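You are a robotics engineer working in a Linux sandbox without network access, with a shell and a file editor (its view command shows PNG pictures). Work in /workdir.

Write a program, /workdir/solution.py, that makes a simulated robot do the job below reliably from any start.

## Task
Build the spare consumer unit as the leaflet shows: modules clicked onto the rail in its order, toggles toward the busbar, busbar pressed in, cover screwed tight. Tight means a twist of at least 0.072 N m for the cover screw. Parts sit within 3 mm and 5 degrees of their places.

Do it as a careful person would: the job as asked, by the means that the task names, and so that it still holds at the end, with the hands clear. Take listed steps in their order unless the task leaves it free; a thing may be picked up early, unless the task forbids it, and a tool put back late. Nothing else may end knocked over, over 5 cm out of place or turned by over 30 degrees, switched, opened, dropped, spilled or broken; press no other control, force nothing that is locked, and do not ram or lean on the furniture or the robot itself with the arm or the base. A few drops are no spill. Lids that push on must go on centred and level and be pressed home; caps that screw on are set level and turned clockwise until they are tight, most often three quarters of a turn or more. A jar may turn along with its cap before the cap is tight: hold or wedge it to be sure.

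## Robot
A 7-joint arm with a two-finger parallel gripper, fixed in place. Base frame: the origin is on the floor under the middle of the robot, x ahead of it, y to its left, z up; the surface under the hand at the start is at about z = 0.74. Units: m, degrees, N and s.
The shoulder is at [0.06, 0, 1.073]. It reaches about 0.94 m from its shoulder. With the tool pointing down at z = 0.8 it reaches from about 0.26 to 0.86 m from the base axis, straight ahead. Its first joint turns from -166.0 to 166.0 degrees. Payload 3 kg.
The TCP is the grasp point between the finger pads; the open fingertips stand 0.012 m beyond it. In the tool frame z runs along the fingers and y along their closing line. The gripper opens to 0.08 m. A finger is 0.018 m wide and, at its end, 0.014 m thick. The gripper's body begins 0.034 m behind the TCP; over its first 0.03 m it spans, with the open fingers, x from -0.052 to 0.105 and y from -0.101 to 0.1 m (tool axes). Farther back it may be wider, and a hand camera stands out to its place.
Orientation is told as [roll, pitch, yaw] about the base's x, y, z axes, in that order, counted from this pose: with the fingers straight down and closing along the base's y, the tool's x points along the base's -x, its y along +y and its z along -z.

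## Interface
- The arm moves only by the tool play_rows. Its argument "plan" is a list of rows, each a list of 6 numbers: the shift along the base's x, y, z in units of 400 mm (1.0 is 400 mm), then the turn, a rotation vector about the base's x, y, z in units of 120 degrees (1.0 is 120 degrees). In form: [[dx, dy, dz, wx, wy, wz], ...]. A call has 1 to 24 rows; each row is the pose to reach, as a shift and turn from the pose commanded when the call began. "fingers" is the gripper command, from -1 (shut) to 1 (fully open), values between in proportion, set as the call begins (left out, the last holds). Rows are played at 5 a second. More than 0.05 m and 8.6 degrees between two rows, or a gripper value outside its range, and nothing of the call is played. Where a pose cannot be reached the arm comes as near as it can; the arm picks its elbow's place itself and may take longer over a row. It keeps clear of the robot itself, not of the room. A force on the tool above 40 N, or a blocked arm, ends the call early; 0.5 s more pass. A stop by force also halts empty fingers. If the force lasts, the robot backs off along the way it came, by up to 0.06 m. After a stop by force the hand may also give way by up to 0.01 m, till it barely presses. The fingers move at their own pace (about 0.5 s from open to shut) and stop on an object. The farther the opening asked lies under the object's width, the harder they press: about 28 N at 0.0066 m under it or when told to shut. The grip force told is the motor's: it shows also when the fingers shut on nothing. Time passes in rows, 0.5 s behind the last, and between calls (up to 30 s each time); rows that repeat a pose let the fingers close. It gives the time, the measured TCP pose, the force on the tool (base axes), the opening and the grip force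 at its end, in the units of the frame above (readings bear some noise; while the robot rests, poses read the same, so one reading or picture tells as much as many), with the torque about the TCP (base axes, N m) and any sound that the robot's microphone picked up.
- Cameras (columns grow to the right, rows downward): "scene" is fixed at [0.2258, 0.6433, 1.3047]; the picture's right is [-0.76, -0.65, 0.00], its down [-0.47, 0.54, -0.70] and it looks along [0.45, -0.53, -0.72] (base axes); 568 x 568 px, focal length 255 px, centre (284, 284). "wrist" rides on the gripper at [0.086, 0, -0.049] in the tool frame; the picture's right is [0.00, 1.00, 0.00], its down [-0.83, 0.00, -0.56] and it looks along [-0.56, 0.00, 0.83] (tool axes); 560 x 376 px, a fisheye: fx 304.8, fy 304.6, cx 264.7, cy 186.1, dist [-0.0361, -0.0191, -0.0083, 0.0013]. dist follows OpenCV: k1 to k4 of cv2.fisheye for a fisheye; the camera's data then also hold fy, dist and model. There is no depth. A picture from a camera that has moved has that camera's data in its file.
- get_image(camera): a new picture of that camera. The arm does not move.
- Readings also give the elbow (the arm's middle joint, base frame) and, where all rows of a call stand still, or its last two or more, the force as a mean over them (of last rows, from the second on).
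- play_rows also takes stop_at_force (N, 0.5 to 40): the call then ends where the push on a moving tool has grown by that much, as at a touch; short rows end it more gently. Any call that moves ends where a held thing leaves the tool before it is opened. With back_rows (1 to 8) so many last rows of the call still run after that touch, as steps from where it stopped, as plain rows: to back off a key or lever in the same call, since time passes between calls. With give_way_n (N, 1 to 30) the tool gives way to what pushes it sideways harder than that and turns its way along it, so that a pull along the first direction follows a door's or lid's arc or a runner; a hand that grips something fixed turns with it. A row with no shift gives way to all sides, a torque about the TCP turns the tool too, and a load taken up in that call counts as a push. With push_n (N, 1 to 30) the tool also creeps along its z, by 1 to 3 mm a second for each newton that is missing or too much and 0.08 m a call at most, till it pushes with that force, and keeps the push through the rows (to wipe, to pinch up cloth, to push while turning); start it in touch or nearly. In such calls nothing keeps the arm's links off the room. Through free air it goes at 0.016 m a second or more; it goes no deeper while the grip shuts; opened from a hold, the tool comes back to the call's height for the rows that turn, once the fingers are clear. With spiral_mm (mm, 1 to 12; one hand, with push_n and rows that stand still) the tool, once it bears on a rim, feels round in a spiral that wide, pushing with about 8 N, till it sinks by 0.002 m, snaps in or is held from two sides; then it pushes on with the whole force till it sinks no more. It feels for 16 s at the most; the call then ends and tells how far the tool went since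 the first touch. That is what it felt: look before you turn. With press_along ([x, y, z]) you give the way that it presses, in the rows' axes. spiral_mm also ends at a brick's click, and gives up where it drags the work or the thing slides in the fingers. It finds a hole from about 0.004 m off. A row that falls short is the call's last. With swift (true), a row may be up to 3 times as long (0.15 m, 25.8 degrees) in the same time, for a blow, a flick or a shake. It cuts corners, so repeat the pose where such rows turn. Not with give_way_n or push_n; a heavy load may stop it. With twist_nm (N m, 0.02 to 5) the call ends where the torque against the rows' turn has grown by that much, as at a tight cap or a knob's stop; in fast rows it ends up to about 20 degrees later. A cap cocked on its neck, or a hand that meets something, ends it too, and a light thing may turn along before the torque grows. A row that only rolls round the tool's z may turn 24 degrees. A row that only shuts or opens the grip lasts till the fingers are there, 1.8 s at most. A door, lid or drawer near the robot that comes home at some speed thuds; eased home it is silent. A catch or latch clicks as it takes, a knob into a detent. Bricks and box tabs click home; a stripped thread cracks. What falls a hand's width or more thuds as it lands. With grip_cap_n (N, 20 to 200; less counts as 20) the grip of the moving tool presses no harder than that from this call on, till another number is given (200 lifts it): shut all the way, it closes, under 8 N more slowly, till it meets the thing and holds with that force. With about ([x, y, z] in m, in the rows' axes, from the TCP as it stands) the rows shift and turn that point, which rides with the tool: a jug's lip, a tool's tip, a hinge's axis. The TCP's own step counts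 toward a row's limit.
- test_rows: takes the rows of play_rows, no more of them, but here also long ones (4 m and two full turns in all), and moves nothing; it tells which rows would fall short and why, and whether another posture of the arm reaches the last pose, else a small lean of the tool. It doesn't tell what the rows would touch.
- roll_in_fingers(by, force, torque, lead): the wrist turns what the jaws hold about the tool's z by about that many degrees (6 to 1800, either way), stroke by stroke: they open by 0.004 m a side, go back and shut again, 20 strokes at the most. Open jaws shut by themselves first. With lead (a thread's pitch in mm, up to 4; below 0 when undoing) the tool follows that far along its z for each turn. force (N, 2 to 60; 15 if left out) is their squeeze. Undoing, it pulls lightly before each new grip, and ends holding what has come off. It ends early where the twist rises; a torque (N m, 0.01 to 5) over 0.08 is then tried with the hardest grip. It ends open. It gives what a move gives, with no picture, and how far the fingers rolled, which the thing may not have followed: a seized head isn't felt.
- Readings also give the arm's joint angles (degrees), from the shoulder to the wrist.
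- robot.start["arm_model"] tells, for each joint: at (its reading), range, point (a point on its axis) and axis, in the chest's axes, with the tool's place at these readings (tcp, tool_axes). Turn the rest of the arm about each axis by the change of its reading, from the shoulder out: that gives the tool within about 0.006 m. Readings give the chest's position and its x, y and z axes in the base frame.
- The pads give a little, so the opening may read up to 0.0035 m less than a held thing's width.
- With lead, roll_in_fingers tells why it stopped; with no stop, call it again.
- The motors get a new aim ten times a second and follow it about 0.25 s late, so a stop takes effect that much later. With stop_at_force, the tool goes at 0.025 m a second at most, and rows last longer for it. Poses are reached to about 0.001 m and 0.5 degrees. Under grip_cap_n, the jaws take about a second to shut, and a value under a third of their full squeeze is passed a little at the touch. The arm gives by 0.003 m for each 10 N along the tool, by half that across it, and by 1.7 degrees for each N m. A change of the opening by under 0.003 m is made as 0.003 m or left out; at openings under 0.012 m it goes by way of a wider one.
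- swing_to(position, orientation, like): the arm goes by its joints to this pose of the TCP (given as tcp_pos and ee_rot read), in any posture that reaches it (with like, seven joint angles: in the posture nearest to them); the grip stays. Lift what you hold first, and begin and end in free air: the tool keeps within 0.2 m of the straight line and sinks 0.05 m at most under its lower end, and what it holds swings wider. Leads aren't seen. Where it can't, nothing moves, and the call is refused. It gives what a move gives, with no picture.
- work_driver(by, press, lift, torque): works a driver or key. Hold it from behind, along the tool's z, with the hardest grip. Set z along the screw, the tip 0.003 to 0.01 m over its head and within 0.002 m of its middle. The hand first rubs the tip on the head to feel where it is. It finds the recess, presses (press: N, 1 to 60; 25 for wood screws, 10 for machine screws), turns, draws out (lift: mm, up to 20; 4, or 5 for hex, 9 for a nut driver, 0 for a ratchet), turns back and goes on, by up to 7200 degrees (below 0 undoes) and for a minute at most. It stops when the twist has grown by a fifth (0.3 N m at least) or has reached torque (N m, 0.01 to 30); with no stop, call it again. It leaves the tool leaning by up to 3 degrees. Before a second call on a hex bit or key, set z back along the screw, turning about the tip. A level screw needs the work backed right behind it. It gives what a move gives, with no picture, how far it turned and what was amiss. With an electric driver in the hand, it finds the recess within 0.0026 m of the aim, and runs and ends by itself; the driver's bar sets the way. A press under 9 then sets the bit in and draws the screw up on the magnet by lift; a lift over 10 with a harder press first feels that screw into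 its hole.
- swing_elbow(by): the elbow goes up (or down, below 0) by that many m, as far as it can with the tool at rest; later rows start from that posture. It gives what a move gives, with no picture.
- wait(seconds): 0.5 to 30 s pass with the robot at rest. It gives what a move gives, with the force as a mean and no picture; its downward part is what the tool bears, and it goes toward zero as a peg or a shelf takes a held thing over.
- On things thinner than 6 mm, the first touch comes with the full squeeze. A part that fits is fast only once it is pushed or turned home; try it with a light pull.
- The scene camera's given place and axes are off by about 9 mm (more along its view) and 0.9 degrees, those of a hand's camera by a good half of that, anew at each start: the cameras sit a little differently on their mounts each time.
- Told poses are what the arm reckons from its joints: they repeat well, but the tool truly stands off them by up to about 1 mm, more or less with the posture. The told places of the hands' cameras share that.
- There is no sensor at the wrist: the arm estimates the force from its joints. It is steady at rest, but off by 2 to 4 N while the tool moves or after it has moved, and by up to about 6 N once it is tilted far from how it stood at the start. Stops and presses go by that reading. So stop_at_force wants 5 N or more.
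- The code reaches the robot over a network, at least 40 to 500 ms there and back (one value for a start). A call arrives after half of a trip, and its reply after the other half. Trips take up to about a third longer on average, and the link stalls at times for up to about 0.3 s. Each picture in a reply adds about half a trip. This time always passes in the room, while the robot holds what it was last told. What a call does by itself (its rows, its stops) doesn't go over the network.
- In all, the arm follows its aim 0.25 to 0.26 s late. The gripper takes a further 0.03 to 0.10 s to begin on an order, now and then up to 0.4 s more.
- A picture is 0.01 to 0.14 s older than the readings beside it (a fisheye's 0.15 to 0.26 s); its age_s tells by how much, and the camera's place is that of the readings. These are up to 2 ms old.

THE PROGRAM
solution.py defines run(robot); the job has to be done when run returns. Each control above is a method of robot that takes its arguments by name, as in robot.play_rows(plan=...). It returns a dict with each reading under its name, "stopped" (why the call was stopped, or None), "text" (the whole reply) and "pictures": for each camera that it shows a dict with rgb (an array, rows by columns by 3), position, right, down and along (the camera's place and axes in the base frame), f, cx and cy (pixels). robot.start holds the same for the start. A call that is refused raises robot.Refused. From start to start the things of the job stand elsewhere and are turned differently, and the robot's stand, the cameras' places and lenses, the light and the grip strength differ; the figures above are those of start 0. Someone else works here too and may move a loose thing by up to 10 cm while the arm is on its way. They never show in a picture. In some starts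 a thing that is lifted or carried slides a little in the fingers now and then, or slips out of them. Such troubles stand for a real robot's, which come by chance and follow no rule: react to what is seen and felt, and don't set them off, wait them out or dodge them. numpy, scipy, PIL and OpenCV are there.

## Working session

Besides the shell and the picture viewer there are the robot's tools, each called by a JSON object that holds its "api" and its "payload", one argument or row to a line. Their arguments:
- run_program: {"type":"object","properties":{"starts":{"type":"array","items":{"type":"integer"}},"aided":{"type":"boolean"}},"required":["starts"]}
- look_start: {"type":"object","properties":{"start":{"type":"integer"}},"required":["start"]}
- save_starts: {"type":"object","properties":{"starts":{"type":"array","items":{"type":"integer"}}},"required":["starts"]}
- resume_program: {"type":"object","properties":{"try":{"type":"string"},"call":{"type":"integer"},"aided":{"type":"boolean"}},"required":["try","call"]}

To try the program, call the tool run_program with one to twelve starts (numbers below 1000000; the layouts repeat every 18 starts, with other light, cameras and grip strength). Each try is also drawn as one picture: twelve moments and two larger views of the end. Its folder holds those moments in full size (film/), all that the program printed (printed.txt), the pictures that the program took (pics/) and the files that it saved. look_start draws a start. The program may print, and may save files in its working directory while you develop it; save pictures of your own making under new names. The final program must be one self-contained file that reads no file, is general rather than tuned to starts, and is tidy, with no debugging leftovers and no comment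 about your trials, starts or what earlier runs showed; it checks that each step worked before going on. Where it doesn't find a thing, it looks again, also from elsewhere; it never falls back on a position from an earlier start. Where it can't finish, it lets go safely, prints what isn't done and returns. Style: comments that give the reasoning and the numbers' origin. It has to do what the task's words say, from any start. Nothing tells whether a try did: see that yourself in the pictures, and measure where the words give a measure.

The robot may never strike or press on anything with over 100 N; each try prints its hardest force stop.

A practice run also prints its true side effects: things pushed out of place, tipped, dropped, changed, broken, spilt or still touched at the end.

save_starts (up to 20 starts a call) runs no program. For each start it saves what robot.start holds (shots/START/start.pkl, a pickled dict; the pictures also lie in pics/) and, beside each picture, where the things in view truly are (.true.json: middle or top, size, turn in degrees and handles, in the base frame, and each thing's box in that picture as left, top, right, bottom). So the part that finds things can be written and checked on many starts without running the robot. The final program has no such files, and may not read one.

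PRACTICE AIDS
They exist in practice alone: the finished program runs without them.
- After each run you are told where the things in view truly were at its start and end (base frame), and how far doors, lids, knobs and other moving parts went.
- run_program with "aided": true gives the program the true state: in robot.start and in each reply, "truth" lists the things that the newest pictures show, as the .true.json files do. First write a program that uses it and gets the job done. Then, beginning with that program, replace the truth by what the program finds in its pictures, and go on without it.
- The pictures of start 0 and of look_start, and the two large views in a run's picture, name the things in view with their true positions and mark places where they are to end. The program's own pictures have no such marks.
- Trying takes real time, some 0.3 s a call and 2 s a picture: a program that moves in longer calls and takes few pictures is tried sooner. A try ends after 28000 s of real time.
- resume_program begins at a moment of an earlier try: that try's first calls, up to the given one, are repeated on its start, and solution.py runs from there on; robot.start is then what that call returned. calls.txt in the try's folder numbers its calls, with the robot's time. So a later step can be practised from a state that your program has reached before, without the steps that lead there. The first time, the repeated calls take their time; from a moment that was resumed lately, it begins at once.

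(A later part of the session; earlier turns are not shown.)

```bash
cd /workdir/runs; grep -v "find \|measure" 032_start18/log.txt | cut -c1-210 | head -150
```

```text
[117s v20]   screw 1 0.92 (-103.9,-37.5,3.7) up[0.0, 0.99, 0.16] yaw167.1
[122s v21]   screw 2 0.9 (-103.8,-37.5,3.7) up[0.0, 0.99, 0.16] yaw166.7
[128s v22]   screw 1 0.91 (-151.7,-324.0,3.7) up[-0.0, 0.99, 0.16] yaw83.1
[133s v23]   screw 2 0.9 (-152.1,-324.3,3.7) up[-0.0, 0.99, 0.16] yaw82.9
[133s v23] mount [-1.7  4.3 -2.3  4.6  1.6 -2.6] base [0.5992 0.25   0.7528] -0.08 screws ['(-103.8,-37.5,3.7) up[0.0, 0.99, 0.16] yaw166.7', '(-152.1,-324.3,3.7) up[-0.0, 0.99, 0.16] yaw82.9']
[140s v25]   screw 1 0.91 (-103.6,-37.9,3.7) up[0.0, 0.99, 0.16] yaw168.2
[145s v26]   screw 2 0.91 (-103.7,-37.4,3.7) up[0.0, 0.99, 0.16] yaw167.9
[145s v26] move busbar (-149.0,-66.8,4.2) up[-1.0, -0.0, -0.0] yaw-6.3 (-193.2,-57.4,13.0) y-6 p0 -> (-130.0,-480.0,-7.8) up[-1.0, 0.0, 0.0] yaw-0.0 (-175.0,-475.5,1.0) y0 p-0 w17 cost 5.1 
[152s v27] move busbar (-149.0,-66.8,4.2) up[-1.0, -0.0, -0.0] yaw-6.3 (-193.2,-57.4,13.0) y-6 p0 -> (-130.0,-480.0,-7.8) up[-1.0, 0.0, 0.0] yaw-0.0 (-175.0,-475.5,1.0) y0 p-0 w17 cost 5.1 
[166s v28]   feel True (-192.9,-57.5,11.9) y-7 p-0 F [ 1.3  1.8 -1.5]
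[170s v28]   lowered (-148.6,-67.1,3.8) up[-1.0, 0.0, -0.0] yaw-6.4 (-192.7,-58.2,11.7) y-6 p-0
[171s v29]   sighting 0.78 [-0.5  0.8 -0.7] [0.6 0.1 0.5]
[174s v29] take True w 0.016
[179s v30]   sighting 0.62 [-1.7  0.7 -0.1] [-0.6 -0.2 -0. ]
[179s v30] inspect 0.62 slid 1.6 [-1.2 -0.   0.6] [-1.2 -0.2 -0.5]
[187s v30]   feel True (-129.1,-467.3,-7.5) up[-1.0, 0.01, 0.0] yaw0.1 F [-0.1  0.4  0.5]
[197s v32]   screw 1 0.92 (-104.5,-37.8,3.7) up[0.0, 0.99, 0.16] yaw169.6
[202s v33]   screw 2 0.9 (-104.5,-37.4,3.7) up[0.0, 0.99, 0.16] yaw170.4
[202s v33] move cover screw (-104.5,-37.4,3.7) up[0.0, 0.99, 0.16] yaw170.4 (-104.5,-37.4,12.9) y-10 p0 -> (-160.0,-380.0,3.7) up[-0.0, 0.99, 0.16] yaw180.0 (-160.0,-380.0,12.9) y0 p-0 w18 cost 4.2 
[210s v34]   screw 3 0.9 (-104.2,-37.9,3.7) up[0.0, 0.99, 0.16] yaw170.2
[217s v34]   feel True (-104.3,-37.2,11.8) y-10 p0 F [-0.2  1.2 -0.6]
[221s v34]   lowered (-104.2,-37.9,3.2) up[0.0, 0.99, 0.16] yaw170.2 (-104.1,-37.5,12.3) y-10 p-0
[224s v34] take True w 0.0175
[228s v35] inspect 0.62 slid 1.6 [ 0. -0. -0.] [0. 0. 0.]
[235s v35]   feel True (-159.3,-370.7,4.3) up[0.0, 0.99, 0.16] yaw180.0 F [ 0.7  0.6 -0.3]
[243s v36]   align (-0.2,0.3,-0.0) up[0.0, 0.0, 1.0] yaw0.0
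[247s v37] move cover (10.0,-288.2,25.7) up[-0.0, 0.0, 1.0] yaw0.0 (56.0,-288.2,52.5) y90 p-0 -> (-0.2,0.3,61.0) up[0.0, 0.0, 1.0] yaw0.0 (45.8,0.3,87.8) y90 p-0 w11 cost 0.0 FINAL
[258s v38]   feel False (56.1,-288.9,53.0) y90 p-0 F [ 0.6 -0.7 -0.5]
[261s v38]   lowered (10.1,-288.2,25.7) up[0.0, -0.0, 1.0] yaw-0.0 (56.4,-287.7,52.9) y90 p-0
[263s v39]   sighting 0.73 [-0.5 -0.2 -0. ] [-0.2  0.   0.1]
[265s v39] take True w 0.0118
[269s v40]   sighting 0.63 [-0.4  0.1 -0.2] [-0.2  0.1 -0. ]
[269s v40] inspect 0.63 slid 0.5 [0. 0. 0.] [0. 0. 0.]
[274s v40]   feel False (-0.4,0.6,44.9) up[0.0, -0.0, 1.0] yaw-0.4 F [-0.7  1.1 -1.6]
[280s v40]   feel True (-0.3,0.6,35.9) up[-0.0, 0.0, 1.0] yaw0.1 F [ 0.7  1.3 -1.1]
[286s v40]   press False (-0.3,0.5,35.5) up[0.0, 0.0, 1.0] yaw0.1 F [ 0.3  1.2 -1.5]
[289s v40] DONE mount_cover catches 0
[297s v42]   screw 1 0.92 (-158.8,-378.6,3.7) up[0.0, 0.99, 0.16] yaw-179.1
[302s v43]   screw 2 0.9 (-159.5,-378.8,3.7) up[0.0, 0.99, 0.16] yaw-179.8
[302s v43] move cover screw (-159.5,-378.8,3.7) up[0.0, 0.99, 0.16] yaw-179.8 (-159.5,-368.4,15.9) y90 p50 -> (-0.3,113.3,76.0) up[0.0, 0.0, 1.0] yaw-45.0 (7.1,120.6,88.2) y-135 p-31 w8 cost 2.4 FINAL
[308s v44]   screw 3 0.89 (-159.8,-378.9,3.7) up[0.0, 0.99, 0.16] yaw-179.6
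[314s v44]   feel True (-159.0,-368.8,14.0) y91 p50 F [0.5 0.8 0.8]
[318s v44]   lowered (-159.8,-378.9,2.9) up[0.0, 0.99, 0.16] yaw-179.6 (-159.6,-368.4,14.6) y91 p50
[321s v44] take True w 0.008
[329s v45] inspect 0.63 slid 0.5 [0. 0. 0.] [0. 0. 0.]
[329s v45]   align (-0.2,-0.3,-0.0) up[-0.0, 0.0, 1.0] yaw0.2
[335s v45]   feel True (6.4,112.8,90.3) up[-0.0, -0.0, 1.0] yaw-44.7 F [-0.2  1.1  0.9]
[335s v45]     tip [  6.9 113.1  72.3] [-0.2  1.1  0.9] 0.008
[337s v45]     tip [  0.5 112.5  70.4] [1.1 1.4 0.8] 0.008
[341s v45]   feel True (0.0,112.7,83.8) up[0.0, -0.0, 1.0] yaw-44.8 F [1.3 0.8 0. ]
[341s v45]     tip [  0.6 112.9  65.8] [1.3 0.8 0. ] 0.008
[366s v45]   feel True (-0.4,113.3,93.1) y-90 p-0 F [-0.5  0.3  1. ]
[366s v45]   touch 0.3
[367s v45] DONE set_screw cover screw catches 0
[375s v47]   screw 1 0.91 (-152.1,-325.3,3.7) up[-0.0, 0.99, 0.16] yaw81.7
[380s v48]   screw 2 0.89 (-152.3,-325.0,3.7) up[-0.0, 0.99, 0.16] yaw81.0
[380s v48] move cover screw (-152.3,-325.0,3.7) up[-0.0, 0.99, 0.16] yaw81.0 (-151.6,-325.1,14.6) y171 p-0 -> (40.0,-300.0,3.7) up[-0.0, 0.99, 0.16] yaw90.0 (40.7,-300.0,14.6) y-180 p0 w8 cost 5.8 
[389s v49]   screw 3 0.81 (-152.7,-326.0,3.7) up[-0.0, 0.99, 0.16] yaw81.9
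[394s v49]   feel False (-151.8,-326.2,14.4) y172 p-0 F [-0.5  0.6  0. ]
[395s v49]   lowered (-152.7,-326.0,3.7) up[-0.0, 0.99, 0.16] yaw81.9 (-151.8,-326.0,14.5) y172 p0
[398s v49] take True w 0.008
[401s v50] inspect 0.63 slid 0.5 [-0.  0. -0.] [0. 0. 0.]
[408s v50]   feel True (49.4,-300.0,5.0) up[-0.0, 0.99, 0.16] yaw90.0 F [-0.1  0.2  1.3]
[423s v52]   screw 1 0.93 (41.0,-298.9,3.7) up[-0.0, 0.99, 0.16] yaw90.4
[428s v53]   screw 2 0.92 (40.8,-298.7,3.7) up[-0.0, 0.99, 0.16] yaw90.0
[428s v53] move cover screw (40.8,-298.7,3.7) up[-0.0, 0.99, 0.16] yaw90.0 (51.3,-298.7,15.9) y-0 p50 -> (0.2,-113.3,76.0) up[-0.0, 0.0, 1.0] yaw-74.8 (10.2,-110.5,88.2) y-165 p-31 w8 cost 1.4 FINAL
[434s v54]   screw 3 0.9 (41.4,-298.5,3.7) up[-0.0, 0.99, 0.16] yaw90.7
[438s v54]   feel False (52.8,-298.7,14.0) y1 p50 F [-1.   1.7  4.4]
[442s v54]   lowered (41.4,-298.5,3.7) up[-0.0, 0.99, 0.16] yaw90.7 (51.5,-298.5,15.9) y0 p50
[445s v54] take True w 0.0076
[454s v55] inspect 0.63 slid 0.5 [0. 0. 0.] [0. 0. 0.]
[454s v55]   align (-1.8,-0.1,-0.0) up[-0.0, 0.0, 1.0] yaw0.7
[460s v55]   feel True (6.4,-113.0,91.3) up[0.0, -0.0, 1.0] yaw-74.2 F [-0.9  0.9  0.8]
[460s v55]     tip [   6.9 -113.1   73.3] [-0.9  0.9  0.8] 0.0076
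[462s v55]     tip [-1.000e-01 -1.127e+02  7.190e+01] [ 0.7  1.  -0.2] 0.0076
[464s v55]   feel False (0.1,-113.3,83.6) up[0.0, 0.0, 1.0] yaw-74.2 F [ 0.5 -0.3  4. ]
[464s v55]     tip [   0.6 -113.2   65.6] [ 0.5 -0.3  4. ] 0.0076
[480s v55]   feel True (0.1,-113.1,93.2) y90 p0 F [0.4 1.4 1.4]
[480s v55]   touch 0.4
[482s v55] DONE set_screw cover screw catches 0
[487s v56] move screwdriver (-115.2,-296.6,13.2) up[-0.0, 1.0, 0.05] yaw179.9 (-115.0,-220.7,18.0) y90 p30 -> (-169.8,-69.7,61.8) up[-0.0, 0.84, 0.54] yaw180.0 (-169.8,-6.4,103.9) y90 p-0 w32 cost 2.4 FINAL
[498s v57]   feel False (-115.3,-221.0,18.4) y90 p30 F [0.4 0.5 0.8]
[501s v57]   lowered (-115.2,-295.9,13.2) up[0.0, 1.0, 0.05] yaw-180.0 (-115.4,-220.1,17.5) y90 p30
[504s v57] take True w 0.0327
[510s v57]   feel False (-169.0,-155.3,5.1) up[0.0, 0.84, 0.55] yaw-179.9 F [-0.5  0.4 -1. ]
[517s v57] DONE driver pivot 0.0315 (-170.1,-167.7,183.8) y90 p-0
[518s v57] DONE driver take 0.0315 (-169.9,-158.2,234.3) y90 p0
[531s v57]   feel True (-44.6,105.1,71.3) up[0.0, 0.0, 1.0] yaw35.9 F [ 0.5 -0.4  0.7]
[532s v58]   tip 0.33 [  0.6  -0.6 177.7]
[532s v58]   align (-0.3,0.9,-0.0) up[-0.0, 0.0, 1.0] yaw0.0
[538s v58]   feel False (-0.4,113.5,77.8) up[0.01, -0.0, 1.0] yaw34.2 F [-0.6  0.8  4.4]
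[538s v58]   land False expected 5.7 is 5.8 ()
[547s v58]   feel True (-42.9,106.3,71.9) up[-0.0, -0.0, 1.0] yaw35.5 F [-0.3  0.6  0. ]
[548s v59]   tip 0.34 [  0.    0.  177.6]
[548s v59]   align (-0.3,0.5,-0.0) up[-0.0, 0.0, 1.0] yaw0.0
[558s v59]   feel False (-0.7,112.8,78.0) up[-0.01, -0.0, 1.0] yaw33.9 F [-1.6 -1.1  4.2]
[558s v59]   land False expected 5.7 is 6.01 (np.float64(0.0), np.float64(0.0))
[567s v59]   feel True (-0.7,113.0,77.8) up[0.01, -0.0, 1.0] yaw34.4 F [0.6 0.3 0.3]
[567s v59]   land True expected 5.7 is 5.81 (np.float64(-0.0017), np.float64(0.0))
[574s v59]     roll 270 None h 5.31 T -0.02 F 4.8 w 0.0315 q7 65.1 lag -0.1
[583s v59]   feel False (0.0,112.8,77.3) up[-0.01, -0.0, 1.0] yaw34.1 F [-0.8  1.   4.3]
[583s v59]   land False expected 5.31 is 5.31 ()
[593s v59]   feel True (-42.7,105.3,72.2) up[-0.0, -0.0, 1.0] yaw35.8 F [0.2 0.6 2. ]
[594s v60]   tip 0.35 [  0.    0.  177.8]
[594s v60]   align (-0.3,0.9,-0.0) up[-0.0, 0.0, 1.0] yaw0.0
[600s v60]   feel False (-0.3,113.1,77.3) up[0.01, -0.0, 1.0] yaw34.3 F [1.4 0.5 3.8]
[600s v60]   land False expected 5.31 is 5.3 (np.float64(0.0), np.float64(0.0))
[605s v60]   feel True (-3.0,113.9,80.1) up[-0.01, 0.0, 1.0] yaw34.4 F [0.2 0.  0.2]
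[605s v60]   land False expected 5.31 is 8.1 (np.float64(-0.0017), np.float64(0.0))
[608s v60]   feel False (-0.5,112.7,77.1) up[0.01, 0.0, 1.0] yaw33.8 F [-0.3  1.3  3.5]
[608s v60]   land False expected 5.31 is 5.1 (np.float64(0.0), np.float64(-0.0017))
[614s v60]   feel True (0.2,115.1,80.2) up[-0.0, -0.0, 1.0] yaw34.4 F [-1.   0.   0.8]
[614s v60]   land False expected 5.31 is 8.2 (np.float64(0.0), np.float64(0.0017))
[620s v60]   feel True (0.0,113.4,77.9) up[-0.0, -0.0, 1.0] yaw33.8 F [-1.1  0.7 -0.7]
[620s v60]   land True expected 5.31 is 5.9 (np.float64(0.0017), np.float64(0.0))
[626s v60]     roll 270 None h 4.31 T -0.02 F 2.7 w 0.0315 q7 67.1 lag -0.1
[635s v60]   feel False (0.2,113.4,76.5) up[-0.0, -0.01, 1.0] yaw33.9 F [-0.6  0.1  4.4]
[635s v60]   land False expected 4.31 is 4.5 ()
[645s v60]   feel True (-41.7,106.6,71.9) up[0.0, -0.0, 1.0] yaw35.7 F [-0.5  0.5  0.9]
[647s v61]   tip 0.34 [ -0.3   0.  177.7]
[647s v61]   align (-0.1,0.5,-0.0) up[-0.0, 0.0, 1.0] yaw0.0
[652s v61]   feel False (-0.2,113.5,76.8) up[-0.01, 0.0, 1.0] yaw34.0 F [ 0.8 -0.1  4.8]
[652s v61]   land False expected 4.31 is 4.81 (np.float64(0.0), np.float64(0.0))
[655s v61]   feel False (-0.3,113.1,76.8) up[0.01, -0.01, 1.0] yaw34.5 F [-1.   0.7  4.2]
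[655s v61]   land False expected 4.31 is 4.81 (np.float64(-0.0017), np.float64(0.0))
[658s v61]   feel False (-0.2,112.8,76.7) up[0.0, 0.01, 1.0] yaw34.0 F [1.3 1.1 3.5]
[658s v61]   land False expected 4.31 is 4.71 (np.float64(0.0), np.float64(-0.0017))
[664s v61]   feel True (-0.4,113.5,76.5) up[-0.02, -0.01, 1.0] yaw34.0 F [-1.6 -1.   0.9]
[664s v61]   land True expected 4.31 is 4.54 (np.float64(0.0), np.float64(0.0017))
[671s v61]     roll 270 None h 4.07 T -0.1 F 6.1 w 0.0315 q7 68.2 lag 0.3
[680s v61]   feel False (0.1,113.8,76.2) up[0.0, -0.0, 1.0] yaw34.0 F [-0.1 -0.9  3.9]
[680s v61]   land False expected 4.07 is 4.2 ()
[690s v61]   feel True (-42.3,105.1,72.1) up[0.0, 0.0, 1.0] yaw35.8 F [-0.5  1.   0.5]
[692s v62]   tip 0.35 [ -1.5   0.  177.8]
[692s v62]   align (-0.4,0.7,-0.0) up[-0.0, 0.0, 1.0] yaw0.0
[697s v62]   feel False (-0.9,112.9,75.9) up[-0.01, -0.0, 1.0] yaw34.0 F [-0.8 -0.7  3.7]
[697s v62]   land False expected 4.07 is 3.92 (np.float64(0.0), np.float64(0.0))
[700s v62]   feel False (-0.9,112.9,75.9) up[-0.0, -0.0, 1.0] yaw34.1 F [-0.4  0.2  3.8]
[700s v62]   land False expected 4.07 is 3.9 (np.float64(-0.0017), np.float64(0.0))
[703s v62]   feel False (-0.6,112.7,76.0) up[-0.0, 0.01, 1.0] yaw34.1 F [-1.2  0.7  2.8]
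[703s v62]   land False expected 4.07 is 4.0 (np.float64(0.0), np.float64(-0.0017))
[710s v62]   feel False (-0.6,113.5,76.0) up[-0.0, -0.01, 1.0] yaw34.1 F [-0.1 -0.5  3.4]
[710s v62]   land False expected 4.07 is 4.02 (np.float64(0.0), np.float64(0.0017))
[716s v62]   feel True (0.4,113.8,77.5) up[0.0, 0.01, 1.0] yaw34.1 F [-0.1 -0.2  0.4]
[716s v62]   land False expected 4.07 is 5.5 (np.float64(0.0017), np.float64(0.0))
[719s v62]   feel False (-0.4,113.2,75.9) up[0.01, -0.0, 1.0] yaw34.1 F [1.2 1.3 1.1]
[719s v62]   land False expected 4.07 is 3.89 (np.float64(-0.0017), np.float64(-0.0017))
[724s v62]   feel True (-2.9,115.0,79.0) up[-0.01, 0.0, 1.0] yaw34.4 F [-0.3  0.2  1.3]
[724s v62]   land False expected 4.07 is 7.03 (np.float64(-0.0017), np.float64(0.0017))
[730s v62]   feel True (-0.4,113.3,76.0) up[-0.0, 0.01, 1.0] yaw33.9 F [-1.4  1.4  1.3]
```

```bash
cd /workdir/runs; for k in 18 21 27; do echo == $k; grep -E "roll 10|TROUBLE|DONE|!|freed" 032_start$k/log.txt | cut -c1-190 | awk '/roll 10/{printf "%s %s/%s/%s/%s; ", ($0 ~ /None/ ? "" : $6), $7,$9,$11,$13*1000; next}{print "\n" $0}' | grep -v '^$' | uniq -f3 | head -40; done
```

```text
== 18
[164s v28]     ! stopped in row 8: the force on the tool passed its limit at 40 N (the readings are from after the stop); the commanded pose is now the measured one F [1.1 1.1 0.8] w 0.0266 
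[289s v40] DONE mount_cover catches 0
[312s v44]     ! stopped in row 8: the force on the tool passed its limit at 40 N (the readings are from after the stop); the commanded pose is now the measured one F [0.5 0.8 0.6] w 0.0167 
[367s v45] DONE set_screw cover screw catches 0
[517s v57] DONE driver pivot 0.0315 (-170.1,-167.7,183.8) y90 p-0
[518s v57] DONE driver take 0.0315 (-169.9,-158.2,234.3) y90 p0
 2.29/-0.1/2.8/31.2;  2.09/0.02/4.1/31.2;  2.09/0.03/4.5/31.2;  2.1/-0.01/5.6/31.2;  2.09/-0.04/4.7/31.2;  2.0/-0.07/3.5/31.2;  1.9/0.0/4.1/31.2;  1.9/0.08/5.7/31.2;  2.1/-0.04/4.9/31.2;  2.0/-0.03/5.2/31.2;  2.0/-0.01/5.2/31.2;  2.0/0.03/3.3/31.2;  2.01/0.05/3.3/31.2;  1.91/-0.03/4.4/31.2;  1.9/-0.08/4.9/31.2;  1.82/0.03/6.0/31.2;  1.81/-0.04/4.4/31.2;  1.6/-0.01/3.8/31.2;  1.8/-0.16/4.9/31.2;  1.81/-0.08/5.4/31.2;  1.8/0.04/3.7/31.2;  1.51/-0.02/5.0/31.2;  1.5/-0.01/3.5/31.2;  1.71/0.04/2.8/31.2;  1.8/-0.1/5.1/31.2;  1.71/-0.03/3.2/31.2;  1.49/-0.09/3.6/31.2;  1.71/-0.01/4.1/31.2;  1.39/0.03/4.4/31.2;  1.59/-0.18/6.7/31.2;  1.5/0.01/5.3/31.2;  1.49/0.0/4.3/31.2;  1.59/0.0/4.4/31.2;  1.59/0.06/4.9/31.2;  1.59/0.04/5.4/31.2;  1.59/0.04/5.3/31.2;  1.39/-0.02/4.4/31.2;  1.39/0.08/4.3/31.2;  1.4/-0.06/4.6/31.2;  1.4/0.07/3.7/31.2;  1.4/-0.01/4.1/31.2;  1.21/-0.03/4.8/31.2;  1.21/0.03/5.2/31.2;  1.42/-0.08/1.6/31.2;  1.43/0.09/5.5/31.2;  1.04/-0.07/5.3/31.2;  1.03/0.04/5.0/31.2;  1.34/0.09/6.0/31.2;  1.25/-0.02/4.1/31.2;  1.24/-0.05/2.6/31.2;  1.14/0.01/3.9/31.2;  1.12/0.08/3.4/31.2;  0.95/-0.09/5.0/31.2;  0.94/-0.05/4.8/31.2;  1.1/0.04/4.9/31.2;  1.2/0.18/3.5/31.2;  1.11/0.18/5.2/31.2;  1.19/0.15/6.3/31.2;  0.99/0.19/5.6/31.2;  1.08/0.39/5.0/31.2;  1.08/0.51/3.4/31.2; 
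[939s v65] move TROUBLE the arm fell 6 mm and 1 degrees short
[956s v65] DONE driver pivot 0.0315 (-115.5,-216.7,22.1) y90 p31
[963s v65] DONE driver put_back 0.0486 (-115.4,-217.8,69.2) y90 p31
[966s v65] freed
[1002s v67] DONE driver pivot 0.0315 (-170.2,-168.0,184.7) y90 p-0
[1004s v67] DONE driver take 0.0315 (-170.0,-158.3,234.6) y90 p0
 2.1/0.07/4.9/31.5;  2.0/0.0/4.2/31.5;  2.1/0.06/3.9/31.5;  2.1/-0.05/2.7/31.5;  2.1/-0.02/3.4/31.5;  0.9/0.02/4.1/31.5;  0.9/0.13/7.6/31.5;  0.9/0.56/8.8/31.5; 
[1053s v69] move TROUBLE the arm fell 6 mm and 0 degrees short
[1055s v69] move TROUBLE the arm fell 6 mm and 1 degrees short
== 21
[211s v33] DONE mount_cover catches 0
[322s v43] DONE set_screw cover screw catches 0
[456s v55] DONE driver pivot 0.0315 (-170.1,-168.1,185.4) y89 p-0
[458s v55] DONE driver take 0.0315 (-170.2,-158.3,235.4) y89 p1
[571s v58] tighten TROUBLE the driver doesn't find the screw's recess
[588s v58] DONE driver pivot 0.0315 (-115.3,-220.7,22.1) y90 p31
[594s v58] DONE driver put_back 0.0483 (-115.2,-221.4,68.8) y89 p30
[597s v58] freed
[629s v60] DONE driver pivot 0.0315 (-169.2,-166.7,184.5) y90 p-1
[631s v60] DONE driver take 0.0315 (-169.4,-157.1,234.9) y90 p0
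 1.6/0.04/3.8/31.5;  1.6/0.05/4.5/31.5;  1.7/-0.06/3.0/31.5;  1.69/0.06/4.2/31.5;  1.7/0.12/4.0/31.5;  1.59/0.11/3.3/31.5;  1.6/-0.08/4.1/31.5;  1.5/0.1/4.1/31.5;  1.49/0.03/4.0/31.5;  1.49/0.08/3.9/31.5;  1.5/0.09/4.7/31.5;  1.4/0.06/5.0/31.5;  1.4/0.1/4.2/31.5;  1.4/0.03/4.2/31.5;  1.3/0.11/4.0/31.5;  1.2/0.03/4.1/31.5;  1.41/0.09/5.8/31.5;  1.41/-0.01/4.1/31.5;  1.41/0.14/4.9/31.5;  1.21/0.15/4.3/31.5;  1.21/-0.01/4.1/31.5;  1.01/0.09/3.0/31.5;  1.01/0.05/4.0/31.5;  0.91/0.13/4.9/31.5;  0.91/0.06/3.8/31.5;  0.91/0.04/3.8/31.5;  1.21/0.05/5.3/31.5;  1.4/0.04/3.3/31.5;  1.41/0.04/3.1/31.5;  1.09/0.04/2.7/31.5;  1.2/0.02/2.6/31.5;  1.3/0.1/3.1/31.5;  1.3/-0.01/2.3/31.5;  1.21/0.08/2.6/31.5;  1.2/0.09/2.1/31.5;  1.12/0.09/2.5/31.5;  1.11/0.02/2.2/31.5;  1.01/0.08/3.0/31.5;  1.0/0.07/2.4/31.5;  1.22/-0.01/4.1/31.5;  1.1/0.08/4.6/31.5;  1.11/0.06/3.6/31.5;  0.81/0.26/4.6/31.5;  0.8/0.37/4.6/31.5; 
[952s v68] move TROUBLE the arm fell 7 mm and 0 degrees short
[968s v68] DONE driver pivot 0.0315 (-114.4,-221.0,21.6) y90 p31
[974s v68] DONE driver put_back 0.0485 (-114.8,-221.1,67.0) y90 p31
[977s v68] freed
[1052s v73] DONE driver pivot 0.0315 (-169.7,-166.8,184.8) y-90 p0
[1053s v73] DONE driver take 0.0315 (-170.2,-157.1,234.9) y-90 p-0
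 1.89/0.1/4.0/31.5;  1.7/0.12/4.4/31.5;  1.89/0.04/5.5/31.5;  1.9/0.1/2.9/31.5;  1.79/0.11/5.0/31.5;  1.79/0.08/5.0/31.5;  0.89/0.01/3.9/31.5;  0.89/0.03/6.1/31.5;  0.79/0.33/5.9/31.5;  0.79/0.47/5.7/31.5; 
[1090s v74] move TROUBLE the arm fell 6 mm and 0 degrees short
[1110s v74] DONE driver pivot 0.0315 (-115.4,-223.1,21.6) y-91 p-31
[1117s v74] DONE driver put_back 0.0483 (-115.0,-223.1,67.3) y-91 p-31
[1119s v74] freed
[1121s v74]     ! out of reach, approached as far as the arm can: row 1 F [ 0.7  0.5 -0.8] w 0.0483 q [-87.2, -17.7, 94.4, 149.6, -22.6, 35.2, 116.5]
[1151s v76] DONE driver pivot 0.0315 (-169.2,-167.5,184.8) y90 p-0
[1153s v76] DONE driver take 0.0315 (-170.2,-157.4,234.3) y90 p0
 1.7/-0.04/6.9/31.5;  0.9/0.06/5.0/31.5;  0.9/0.62/6.3/31.5; 
[1206s v78] move TROUBLE the arm fell 6 mm and 1 degrees short
[1221s v78] DONE driver pivot 0.0315 (-114.3,-221.4,22.0) y90 p31
[1228s v78] DONE driver put_back 0.0483 (-115.4,-221.7,68.7) y90 p30
[1230s v78] freed
[1306s v83] DONE driver pivot 0.0315 (-169.8,-167.3,184.1) y-90 p1
[1307s v83] DONE driver take 0.0315 (-169.6,-157.5,234.7) y-90 p-0
[1309s v83]     ! out of reach, approached as far as the arm can: row 1 F [-0.3 -0.8 -0.5] w 0.0315 q [0.4, -24.2, 6.5, 157.1, 3.9, 47.2, 93.9]
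 0.67/0.08/5.6/31.3;  0.67/0.16/4.9/31.3;  0.56/0.12/4.5/31.3;  0.56/0.08/5.2/31.3;  0.66/0.1/5.8/31.3;  0.66/0.07/6.3/31.3;  0.66/0.12/5.7/31.3;  -0.22/0.07/3.7/31.3;  -0.33/1.26/3.0/31.3; 
[1386s v85] move TROUBLE the arm fell 6 mm and 1 degrees short
[1420s v85]     ! stopped in row 19: the force on the tool passed its limit at 45 N (the readings are from after the stop); the commanded pose is now the measured one F [-1.5 -3.7  4.2] w 0.
[1420s v85] pivot TROUBLE the driver doesn't swing between the fingers
== 27
[212s v33] DONE mount_cover catches 0
[310s v43] set_screw TROUBLE the screw sticks in the mouth of its hole
[332s v43] freed
[410s v48] DONE set_screw cover screw catches 0
[441s v52]     ! stopped in row 1: the force on the tool passed its limit at 40 N (the readings are from after the stop); the commanded pose is now the measured one F [-2.96 -1.36  3.31] w 0
[450s v53] set_screw TROUBLE the screw doesn't sit in the fingers as planned
[466s v53] freed
[522s v58] DONE set_screw cover screw catches 0
[556s v60] DONE driver pivot 0.0316 (-169.5,-167.1,185.1) y90 p-1
[558s v60] DONE driver take 0.0313 (-170.0,-158.0,235.3) y90 p0
[798s v66] tighten TROUBLE the driver doesn't find the screw's recess
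[815s v66] DONE driver pivot 0.0313 (-114.9,-221.0,21.7) y90 p31
[822s v66] DONE driver put_back 0.0483 (-114.7,-222.0,67.6) y90 p30
[825s v66] freed
[857s v68] DONE driver pivot 0.0316 (-169.5,-167.8,184.9) y-90 p1
[859s v68] DONE driver take 0.0316 (-169.6,-158.4,234.6) y-90 p-0
 1.79/-0.11/4.3/31.6;  1.48/0.06/4.7/31.6;  1.38/-0.02/5.7/31.6;  1.68/-0.03/5.5/31.6;  1.69/-0.15/4.0/31.6;  1.88/-0.03/3.0/31.6;  1.79/-0.07/4.6/31.6;  1.6/-0.03/2.1/31.6;  1.6/-0.07/4.5/31.6;  1.59/0.05/5.2/31.6;  1.61/-0.04/5.1/31.6;  1.61/-0.07/6.1/31.6;  1.61/-0.08/5.1/31.6;  1.43/-0.07/6.4/31.6;  1.62/-0.06/4.5/31.6;  1.54/-0.08/6.0/31.6;  1.54/-0.02/5.6/31.6;  1.54/0.09/4.7/31.6;  1.55/-0.05/5.9/31.6;  1.44/0.01/5.2/31.6;  1.45/-0.03/5.2/31.6;  1.15/-0.07/4.3/31.6;  1.14/0.02/6.1/31.6;  1.44/-0.06/6.3/31.6;  1.34/-0.1/4.1/31.6;  1.14/-0.04/5.9/31.6;  1.13/-0.06/4.8/31.6; 
[1032s v72] tighten TROUBLE the driver doesn't find the screw's recess
[1049s v72] DONE driver pivot 0.0316 (-114.6,-219.4,21.8) y90 p31
[1055s v72] DONE driver put_back 0.0486 (-114.6,-219.3,69.7) y90 p31
[1058s v72] freed
[1092s v74] DONE driver pivot 0.0316 (-169.5,-167.3,184.3) y90 p-0
[1093s v74] DONE driver take 0.0316 (-169.6,-157.7,234.3) y90 p0
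[1153s v76] tighten TROUBLE the driver doesn't find the screw's recess
[1170s v76] DONE driver pivot 0.0316 (-115.5,-221.9,21.5) y90 p31
[1176s v76] DONE driver put_back 0.0486 (-115.5,-221.5,66.0) y90 p31
[1179s v76] freed
[1201s v78]     ! out of reach, approached as far as the arm can: row 1 F [ 0.4 -0.6 -0.8] w 0.0327 q [74.6, 33.5, -32.1, 125.2, -26.9, 29.9, 117.1]
[1213s v78] DONE driver pivot 0.0316 (-169.8,-167.3,185.0) y-90 p0
[1215s v78] DONE driver take 0.0313 (-169.7,-158.4,234.6) y-90 p-0
 1.21/-0.09/2.3/31.3;  1.0/0.05/2.0/31.3;  1.0/-0.04/3.0/31.3;  1.1/-0.09/4.8/31.3;  1.1/0.07/5.1/31.3;  1.1/0.16/3.7/31.3;  1.1/0.12/2.9/31.3;  1.11/0.24/4.6/31.3;  1.11/0.26/5.3/31.3;  1.21/0.31/3.9/31.6;  1.03/0.37/4.8/31.3;  1.13/0.56/3.7/31.3;  1.04/0.68/2.5/31.3; 
[1289s v80] move TROUBLE the arm fell 6 mm and 1 degrees short
[1306s v80] DONE driver pivot 0.0313 (-115.1,-219.9,22.4) y90 p31
[1312s v80] DONE driver put_back 0.0483 (-114.8,-219.8,70.3) y90 p30
[1315s v80] freed
[1348s v82] DONE driver pivot 0.0316 (-169.8,-168.0,185.2) y90 p-1
[1350s v82] DONE driver take 0.0316 (-169.8,-158.2,235.2) y90 p-0
 2.09/0.05/6.0/31.6;  2.19/-0.12/5.9/31.6;  2.1/-0.04/5.6/31.6;  1.1/0.02/4.2/31.6;  1.1/0.73/3.4/31.6; 
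[1377s v83] move TROUBLE the arm fell 7 mm and 1 degrees short
[1384s v83]     ! heard: thud F [ 2.5  0.7 -0.1] w 0.0316 q [70.5, 14.4, -37.4, 127.5, -32.8, 39.1, -74.9]
```

```bash
cd /workdir/runs; grep -v "find \|measure\|sighting" 032_start23/log.txt | cut -c1-200 | sed -n '8,95p'
```

```text
[146s v26]   align (-0.3,0.0,0.0) up[0.0, 0.0, 1.0] yaw0.0
[150s v27] move cover (10.0,-288.1,25.7) up[-0.0, -0.0, 1.0] yaw0.0 (56.0,-288.1,52.5) y90 p0 -> (-0.3,0.0,61.0) up[0.0, 0.0, 1.0] yaw0.0 (45.7,0.0,87.8) y90 p-0 w11 cost 0.0 FINAL
[161s v28]   feel False (56.6,-288.2,52.5) y90 p-0 F [1.6 1.1 2.9]
[165s v28]   lowered (10.0,-287.9,25.7) up[-0.0, -0.0, 1.0] yaw-0.0 (56.4,-288.1,53.4) y90 p0
[168s v29] take True w 0.0116
[172s v30] inspect 0.7 slid 0.8 [0. 0. 0.] [0. 0. 0.]
[177s v30]   feel False (-0.6,0.4,45.4) up[-0.0, -0.0, 1.0] yaw-0.4 F [ 0.7  0.5 -0.5]
[185s v30]   feel True (-0.4,0.3,35.8) up[-0.01, 0.0, 1.0] yaw-0.0 F [-0.3  0.4  3. ]
[189s v30]   press False (0.2,0.4,35.6) up[-0.0, 0.0, 1.0] yaw0.1 F [-0.2  0.1  2.3]
[192s v30] DONE mount_cover catches 0
[198s v32]   screw 1 0.92 (-140.4,146.2,3.7) up[0.0, 0.99, 0.16] yaw-83.9
[203s v33]   screw 2 0.91 (-140.6,146.3,3.7) up[0.0, 0.99, 0.16] yaw-85.7
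[203s v33] move cover screw (-140.6,146.3,3.7) up[0.0, 0.99, 0.16] yaw-85.7 (-151.0,145.6,15.9) y-176 p50 -> (-0.3,113.0,76.0) up[0.0, 0.0, 1.0] yaw-60.0 (8.7,118.2,88.2) y-150 p-31 w8 cost 5.3 FINAL
[210s v33]     posture [34.0, 22.0, 12.0, 137.0, -120.0, 39.0, -28.0]
[210s v34]   screw 3 0.9 (-140.8,146.0,3.7) up[0.0, 0.99, 0.16] yaw-85.4
[217s v34]   feel True (-151.5,145.0,14.5) y-176 p50 F [1.  1.  2.8]
[218s v34]   lowered (-140.8,146.0,3.4) up[0.0, 0.99, 0.16] yaw-85.4 (-151.3,144.8,15.5) y-176 p50
[221s v34] take True w 0.008
[225s v35] inspect 0.7 slid 0.8 [0. 0. 0.] [0. 0. 0.]
[225s v35]   align (-0.2,-0.4,0.0) up[0.0, -0.0, 1.0] yaw0.2
[231s v35]   feel True (6.1,112.9,91.7) up[0.0, -0.0, 1.0] yaw-59.7 F [1.6 0.8 1.7]
[231s v35]     tip [  6.6 113.3  73.7] [1.6 0.8 1.7] 0.008
[233s v35]     tip [-1.000e-01  1.131e+02  7.190e+01] [1.4 1.  1.9] 0.008
[234s v35]   feel False (0.2,113.1,84.0) up[-0.0, 0.01, 1.0] yaw-59.7 F [2.7 2.2 4.6]
[234s v35]     tip [  0.8 113.7  66. ] [2.7 2.2 4.6] 0.008
[258s v35]   feel True (-0.3,112.6,93.5) y-90 p-0 F [-0.5  0.1  1.1]
[258s v35]   touch 0.7
[259s v35] DONE set_screw cover screw catches 0
[266s v37]   screw 1 0.83 (-201.5,-277.6,-4.2) up[-0.0, 0.41, 0.91] yaw109.9
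[271s v38]   screw 2 0.81 (-201.9,-277.5,-2.2) up[-0.0, 0.41, 0.91] yaw112.0
[279s v39]   screw 3 0.82 (-201.5,-277.7,-2.1) up[-0.0, 0.39, 0.92] yaw108.6
[289s v40]   screw 4 0.83 (-201.8,-277.6,-1.9) up[-0.0, 0.39, 0.92] yaw111.5
[289s v40] move cover screw (-201.8,-277.6,-1.9) up[-0.0, 0.39, 0.92] yaw111.5 (-194.9,-274.8,15.1) y-159 p8 -> (0.1,-113.4,76.0) up[0.0, 0.0, 1.0] yaw-74.8 (-0.1,-113.5,94.6) y15 p31 w8 cost 2.0 FINA
[293s v40]     ! out of reach, approached as far as the arm can: row 1 F [ 1.3 -0.5  1.1] w 0.016 q [36.3, 6.8, -54.2, 164.2, -74.4, 4.5, -61.7]
[297s v41]   screw 5 0.83 (-202.2,-277.7,-1.5) up[-0.0, 0.38, 0.92] yaw111.2
[302s v41]   feel False (-195.0,-275.9,15.8) y-159 p9 F [-1.   0.5  1.3]
[306s v41]   lowered (-202.2,-277.7,-1.5) up[-0.0, 0.38, 0.92] yaw111.2 (-195.2,-275.2,15.6) y-159 p9
[308s v41] take True w 0.008
[317s v42] inspect 0.7 slid 0.8 [0. 0. 0.] [0. 0. 0.]
[317s v42]   align (0.3,-0.3,0.0) up[0.0, -0.0, 1.0] yaw-0.1
[323s v42]   feel True (7.3,-113.9,91.0) up[0.0, 0.0, 1.0] yaw-75.4 F [0.3 0.7 2.3]
[323s v42]     tip [   7.1 -113.5   73. ] [0.3 0.7 2.3] 0.008
[325s v42]     tip [ 1.000e-01 -1.134e+02  7.260e+01] [-0.7 -0.3  6.2] 0.008
[327s v42]     tip [  -0.3 -113.2   72.5] [-0.2  0.   5.3] 0.008
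[329s v42]     tip [   0.8 -112.3   70.7] [ 0.6 -0.1  2.6] 0.008
[333s v42]   feel True (1.4,-112.6,81.9) up[0.0, 0.0, 1.0] yaw-74.9 F [0.  2.3 2.4]
[333s v42]     tip [   1.2 -112.2   63.9] [0.  2.3 2.4] 0.008
[347s v42]   feel True (0.1,-113.5,93.5) y90 p-0 F [-0.9 -0.3  3.1]
[347s v42]   touch 0.7
[349s v42] DONE set_screw cover screw catches 0
[354s v43] move screwdriver (-115.4,-297.0,13.2) up[-0.0, 1.0, 0.05] yaw179.6 (-114.9,-221.1,18.0) y90 p30 -> (-169.8,-69.7,61.8) up[-0.0, 0.84, 0.54] yaw180.0 (-169.8,-6.4,103.9) y90 p0 w32 cost 2.4 
[365s v44]   feel False (-115.2,-219.8,18.9) y90 p30 F [ 0.2 -0.7  2.1]
[368s v44]   lowered (-115.1,-295.3,13.2) up[0.0, 1.0, 0.05] yaw179.9 (-115.4,-218.9,18.0) y90 p30
[371s v44] take True w 0.0328
[377s v44]   feel False (-168.6,-156.0,5.8) up[0.0, 0.84, 0.54] yaw-179.7 F [ 0.1 -0.2  1.2]
[383s v44] DONE driver pivot 0.0316 (-169.5,-167.1,185.1) y90 p-0
[385s v44] DONE driver take 0.0316 (-170.1,-158.3,235.1) y90 p-0
[396s v44]   feel True (-42.0,104.7,70.7) up[-0.0, -0.0, 1.0] yaw31.8 F [-0.8 -0.7  2. ]
[398s v45]   tip 0.34 [ -0.9   0.3 177.8]
[398s v45]   align (0.5,-0.4,0.0) up[0.0, -0.0, 1.0] yaw0.0
[405s v45]   feel True (-0.3,112.7,79.1) up[0.0, -0.0, 1.0] yaw30.2 F [0.2 0.5 1. ]
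[405s v45]   land True expected 5.7 is 7.1 ()
[412s v45]     roll 270 None h 5.31 T -0.04 F 6.6 w 0.0316 q7 88.5 lag -0.2
[423s v45]   feel True (0.3,113.2,77.3) up[-0.0, 0.0, 1.0] yaw30.1 F [ 1.4 -0.7  2.1]
[423s v45]   land True expected 5.31 is 5.3 ()
[429s v45]     roll 270 None h 4.8 T -0.02 F 5.8 w 0.0316 q7 86.9 lag 0.1
[440s v45]   feel True (0.5,113.1,76.7) up[-0.01, 0.0, 1.0] yaw29.9 F [0.2 0.8 2. ]
[440s v45]   land True expected 4.8 is 4.72 ()
[447s v45]     roll 270 None h 4.21 T 0.0 F 5.5 w 0.0316 q7 86.8 lag 0.2
[456s v45]   feel False (0.4,113.1,76.2) up[-0.0, 0.01, 1.0] yaw30.1 F [0.  1.7 2.9]
[456s v45]   land False expected 4.21 is 4.2 ()
[465s v45]   feel True (-42.1,105.1,71.8) up[-0.0, 0.0, 1.0] yaw31.4 F [ 0.1 -0.1  2.4]
[466s v46]   tip 0.31 [ -1.8   0.3 177.6]
[466s v46]   align (0.1,-0.6,0.0) up[0.0, -0.0, 1.0] yaw0.0
[472s v46]   feel False (-0.1,112.6,76.4) up[-0.0, 0.0, 1.0] yaw30.3 F [-0.5 -0.4  5.8]
[472s v46]   land False expected 4.21 is 4.4 (np.float64(0.0), np.float64(0.0))
[474s v46]   feel False (-0.2,112.8,76.4) up[0.01, -0.0, 1.0] yaw30.3 F [1.2 0.2 6.1]
[474s v46]   land False expected 4.21 is 4.39 (np.float64(-0.0017), np.float64(0.0))
[479s v46]   feel True (-0.3,110.5,79.3) up[-0.01, 0.0, 1.0] yaw29.8 F [ 0.9 -0.3  1.9]
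[479s v46]   land False expected 4.21 is 7.31 (np.float64(0.0), np.float64(-0.0017))
[482s v46]   feel False (-0.3,113.2,76.5) up[-0.0, 0.0, 1.0] yaw30.2 F [ 0.3 -1.1  5.4]
[482s v46]   land False expected 4.21 is 4.5 (np.float64(0.0), np.float64(0.0017))
[489s v46]   feel False (1.2,113.2,76.1) up[0.0, 0.01, 1.0] yaw30.2 F [-1.   0.2  4.4]
[489s v46]   land False expected 4.21 is 4.09 (np.float64(0.0017), np.float64(0.0))
[494s v46]   feel True (-0.9,110.1,79.3) up[0.0, -0.01, 1.0] yaw30.1 F [1.3 0.6 1.4]
[494s v46]   land False expected 4.21 is 7.3 (np.float64(-0.0017), np.float64(-0.0017))
[499s v46]   feel True (-0.7,114.4,79.2) up[0.01, 0.0, 1.0] yaw30.1 F [ 0.9 -0.4  2.3]
[499s v46]   land False expected 4.21 is 7.19 (np.float64(-0.0017), np.float64(0.0017))
```

```bash
cd /workdir/runs; grep -v "find \|measure\|sighting\|feel" 032_start23/log.txt | cut -c1-170 | sed 's/np.float64//g' | sed -n '76,140p' | grep -v "land False"; echo; grep -v "find \|measure\|sighting" 032_start27/log.txt | cut -c1-200 | awk -F'[[s]' '$2>=270 && $2<=470'
```

```text
[566s v47]   tip 0.32 [ -2.4   0.  177.7]
[566s v47]   align (0.2,-0.5,0.0) up[0.0, -0.0, 1.0] yaw-0.0
[577s v47]   land True expected 2.41 is 2.29 ((-0.0017), (0.0))
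[584s v47]     roll 270 None h 1.83 T -0.1 F 5.3 w 0.0316 q7 89.5 lag 0.1
[603s v48]   tip 0.31 [ -3.    0.  177.7]
[603s v48]   align (0.1,-0.4,0.0) up[0.0, -0.0, 1.0] yaw0.0
[616s v48]   land True expected 1.83 is 1.51 ((0.0), (-0.0017))
[618s v48]     roll 10 None h 1.63 T 0.01 F 3.7 w 0.0316 q7 -165.4 lag -0.2
[619s v48]     roll 10 None h 1.64 T -0.01 F 4.2 w 0.0316 q7 -155.7 lag -0.2
[620s v48]     roll 10 None h 1.74 T -0.16 F 4.3 w 0.0316 q7 -145.9 lag -0.5
[621s v48]     roll 10 None h 1.66 T -0.05 F 3.0 w 0.0316 q7 -136.3 lag -0.5
[622s v48]     roll 10 None h 1.67 T -0.12 F 2.9 w 0.0316 q7 -126.7 lag -0.3
[623s v48]     roll 10 None h 1.86 T -0.04 F 5.1 w 0.0316 q7 -117.1 lag -0.3
[624s v48]     roll 10 None h 1.86 T -0.06 F 3.8 w 0.0316 q7 -107.2 lag -0.3
[625s v48]     roll 10 None h 1.76 T -0.08 F 4.6 w 0.0316 q7 -97.6 lag -0.2
[626s v48]     roll 10 None h 1.77 T 0.01 F 5.6 w 0.0316 q7 -87.7 lag -0.4
[627s v48]     roll 10 None h 1.4 T -0.04 F 4.7 w 0.0316 q7 -78.3 lag -0.4
[628s v48]     roll 10 None h 1.47 T 0.03 F 4.4 w 0.0316 q7 -68.3 lag -0.3
[629s v48]     roll 10 None h 1.47 T -0.08 F 4.8 w 0.0316 q7 -58.6 lag -0.3
[630s v48]     roll 10 None h 1.36 T -0.03 F 5.5 w 0.0316 q7 -48.8 lag -0.3
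[631s v48]     roll 10 None h 1.48 T -0.03 F 5.6 w 0.0316 q7 -39.2 lag -0.2
[632s v48]     roll 10 None h 1.36 T -0.02 F 5.5 w 0.0316 q7 -29.5 lag -0.1
[633s v48]     roll 10 None h 1.46 T 0.0 F 4.6 w 0.0316 q7 -19.2 lag -0.5
[634s v48]     roll 10 None h 1.46 T -0.01 F 4.5 w 0.0316 q7 -9.8 lag -0.2
[635s v48]     roll 10 None h 1.44 T -0.07 F 4.2 w 0.0316 q7 0.0 lag -0.2
[636s v48]     roll 10 None h 1.44 T -0.07 F 4.2 w 0.0316 q7 9.9 lag -0.2
[637s v48]     roll 10 None h 1.33 T -0.08 F 4.7 w 0.0316 q7 19.7 lag -0.1
[638s v48]     roll 10 None h 1.22 T -0.13 F 6.0 w 0.0316 q7 29.8 lag -0.4
[639s v48]     roll 10 None h 1.11 T -0.13 F 6.0 w 0.0316 q7 39.8 lag -0.4
[640s v48]     roll 10 None h 1.1 T -0.06 F 6.1 w 0.0316 q7 49.5 lag -0.5
[641s v48]     roll 10 None h 1.29 T -0.03 F 5.7 w 0.0316 q7 59.1 lag -0.2
[642s v48]     roll 10 None h 1.29 T 0.05 F 5.6 w 0.0316 q7 68.9 lag -0.1
[643s v48]     roll 10 None h 1.18 T -0.01 F 6.3 w 0.0316 q7 78.8 lag -0.1
[644s v48]     roll 10 None h 1.08 T -0.05 F 5.5 w 0.0316 q7 88.5 lag -0.2
[663s v49]   tip 0.35 [ -4.2   0.  177.8]
[663s v49]   align (0.1,-0.7,0.0) up[0.0, -0.0, 1.0] yaw-0.0
[703s v49]   land True expected 1.08 is 2.35 ((0.0017), (-0.0017))
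[710s v49]     roll 270 None h 0.45 T 0.66 F 4.6 w 0.0336 q7 87.1 lag 0.8
[711s v49] move TROUBLE the arm fell 5 mm and 1 degrees short
[711s v49] tighten TROUBLE the arm fell 5 mm and 1 degrees short
[731s v49] DONE driver pivot 0.0328 (-114.8,-221.0,20.6) y90 p31
[737s v49] DONE driver put_back 0.0488 (-115.2,-221.1,67.7) y90 p31
[740s v49] freed
[746s v50] gone ['screwdriver']
[771s v55] next_move TROUBLE there is no way to take the screwdriver
[771s v55] take TROUBLE there is no way to take the screwdriver
[776s v55] freed
[778s v56] next_move TROUBLE there is no way to take the screwdriver
[778s v56] take TROUBLE there is no way to take the screwdriver
[783s v56] freed
[785s v57] next_move TROUBLE there is no way to take the screwdriver
[785s v57] take TROUBLE there is no way to take the screwdriver

[270s v41]   screw 2 0.78 (-161.0,-379.7,3.7) up[-0.0, 0.99, 0.16] yaw3.1
[270s v41] move cover screw (-161.0,-379.7,3.7) up[-0.0, 0.99, 0.16] yaw3.1 (-160.4,-390.1,15.9) y-87 p50 -> (0.1,113.2,76.0) up[-0.0, 0.0, 1.0] yaw-180.0 (0.1,102.8,88.2) y90 p-31 w8 cost 1.4 FINAL
[277s v42]   screw 3 0.8 (-160.6,-380.7,3.7) up[-0.0, 0.99, 0.16] yaw2.2
[284s v42]   feel True (-159.7,-390.8,14.0) y-88 p50 F [-3.2 -1.   4.5]
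[285s v42]   lowered (-160.6,-380.7,2.9) up[-0.0, 0.99, 0.16] yaw2.2 (-160.5,-391.3,15.0) y-88 p50
[287s v42] take True w 0.0078
[295s v43] inspect 0.67 slid 0.5 [-0.  0.  0.] [0. 0. 0.]
[295s v43]   align (-0.6,1.3,0.0) up[0.0, 0.0, 1.0] yaw0.0
[301s v43]   feel True (6.0,115.0,90.2) up[0.0, 0.0, 1.0] yaw-180.0 F [-3.3 -1.3  3.4]
[301s v43]     tip [  6.6 113.7  72.2] [-3.3 -1.3  3.4] 0.0078
[303s v43]     tip [  0.5 113.6  71.7] [-2.4 -2.3  4.8] 0.0078
[305s v43]     tip [ -0.  113.4  71.8] [-2.8 -2.2  5.9] 0.0078
[307s v43]     tip [  0.  114.8  71.4] [-3.8 -2.4  4.2] 0.0078
[310s v43]   feel True (-0.2,116.3,89.3) up[-0.0, -0.0, 1.0] yaw-180.0 F [-3.8 -1.4  3.5]
[310s v43]     tip [  0.4 115.1  71.3] [-3.8 -1.4  3.5] 0.0078
[310s v43] set_screw TROUBLE the screw sticks in the mouth of its hole
[327s v43]   feel True (-160.1,-389.1,3.5) up[-0.0, 0.99, 0.16] yaw3.5 F [-3.5 -0.7  1.7]
[332s v43] freed
[338s v45]   screw 1 0.86 (-159.6,-376.8,3.7) up[-0.0, 0.99, 0.16] yaw2.7
[342s v46]   screw 2 0.83 (-160.3,-376.7,3.7) up[-0.0, 0.99, 0.16] yaw2.0
[342s v46] move cover screw (-160.3,-376.7,3.7) up[-0.0, 0.99, 0.16] yaw2.0 (-159.9,-387.1,15.9) y-88 p50 -> (-0.6,114.3,76.0) up[-0.0, 0.0, 1.0] yaw-120.0 (8.4,109.1,88.2) y150 p-31 w8 cost 5.4 FINAL
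[351s v47]   screw 3 0.85 (-160.0,-377.3,3.7) up[-0.0, 0.99, 0.16] yaw1.9
[355s v47]   feel False (-158.8,-388.6,14.1) y-88 p50 F [-4.2 -1.2  7.4]
[358s v47]   lowered (-160.0,-377.3,3.7) up[-0.0, 0.99, 0.16] yaw1.9 (-159.2,-387.5,16.4) y-88 p50
[361s v47] take True w 0.0078
[371s v48] inspect 0.67 slid 0.5 [-0.  0.  0.] [0. 0. 0.]
[371s v48]   align (-0.9,0.3,0.0) up[0.0, -0.0, 1.0] yaw0.1
[377s v48]   feel True (6.1,113.0,89.2) up[0.0, -0.0, 1.0] yaw-119.9 F [-1.9 -0.9  3. ]
[377s v48]     tip [  7.2 112.7  71.2] [-1.9 -0.9  3. ] 0.0078
[379s v48]     tip [  0.7 113.1  71.3] [-2.9 -3.3  4.7] 0.0078
[381s v48]     tip [  0.8 112.9  71.3] [-3.5 -2.6  5.8] 0.0078
[383s v48]     tip [1.00e-01 1.13e+02 7.13e+01] [-3.5 -1.4  3.4] 0.0078
[385s v48]     tip [  1.3 112.4  69.4] [-3.8 -1.   1.1] 0.0078
[389s v48]   feel True (0.8,112.0,83.8) up[0.0, 0.0, 1.0] yaw-119.8 F [-0.6 -1.6  1.2]
[389s v48]     tip [  1.9 111.7  65.8] [-0.6 -1.6  1.2] 0.0078
[408s v48]   feel True (-0.5,112.8,92.9) y-90 p0 F [-1.5 -0.1  2.8]
[408s v48]   touch 0.1
[410s v48] DONE set_screw cover screw catches 0
[416s v50]   screw 1 0.87 (-169.4,-233.0,10.7) up[0.0, -0.0, 1.0] yaw-0.0
[421s v51]   screw 2 0.86 (-170.1,-232.2,10.7) up[0.0, -0.0, 1.0] yaw-0.0
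[421s v51] move cover screw (-170.1,-232.2,10.7) up[0.0, -0.0, 1.0] yaw-0.0 (-170.1,-232.2,28.5) y-90 p-0 -> (-0.7,-112.7,76.0) up[0.0, -0.0, 1.0] yaw0.1 (-0.7,-112.7,93.8) y-90 p-0 w8 cost 0.0 FINAL
[430s v52]   screw 3 0.83 (-170.2,-234.3,10.7) up[0.0, -0.0, 1.0] yaw-0.0
[437s v52]   feel True (-170.0,-234.5,27.6) y-90 p0 F [-0.7  0.   1.6]
[440s v52]   lowered (-170.2,-234.3,10.3) up[0.0, -0.0, 1.0] yaw-0.0 (-169.9,-234.4,27.5) y-90 p-0
[443s v52] take True w 0.0081
[446s v53] inspect 0.67 slid 0.5 [0. 0. 0.] [0. 0. 0.]
[446s v53]   align (0.5,-0.3,0.0) up[0.0, -0.0, 1.0] yaw0.0
[450s v53]   feel False (7.2,-113.4,84.2) up[-0.0, -0.0, 1.0] yaw0.5 F [-0.6 -0.1  2.5]
[450s v53]     tip [   6.7 -113.1   66.2] [-0.6 -0.1  2.5] 0.0081
[450s v53] set_screw TROUBLE the screw doesn't sit in the fingers as planned
[462s v53]   feel True (-170.0,-232.1,23.4) up[0.0, -0.0, 1.0] yaw-0.0 F [-0.3 -0.7  2.7]
[466s v53] freed
```

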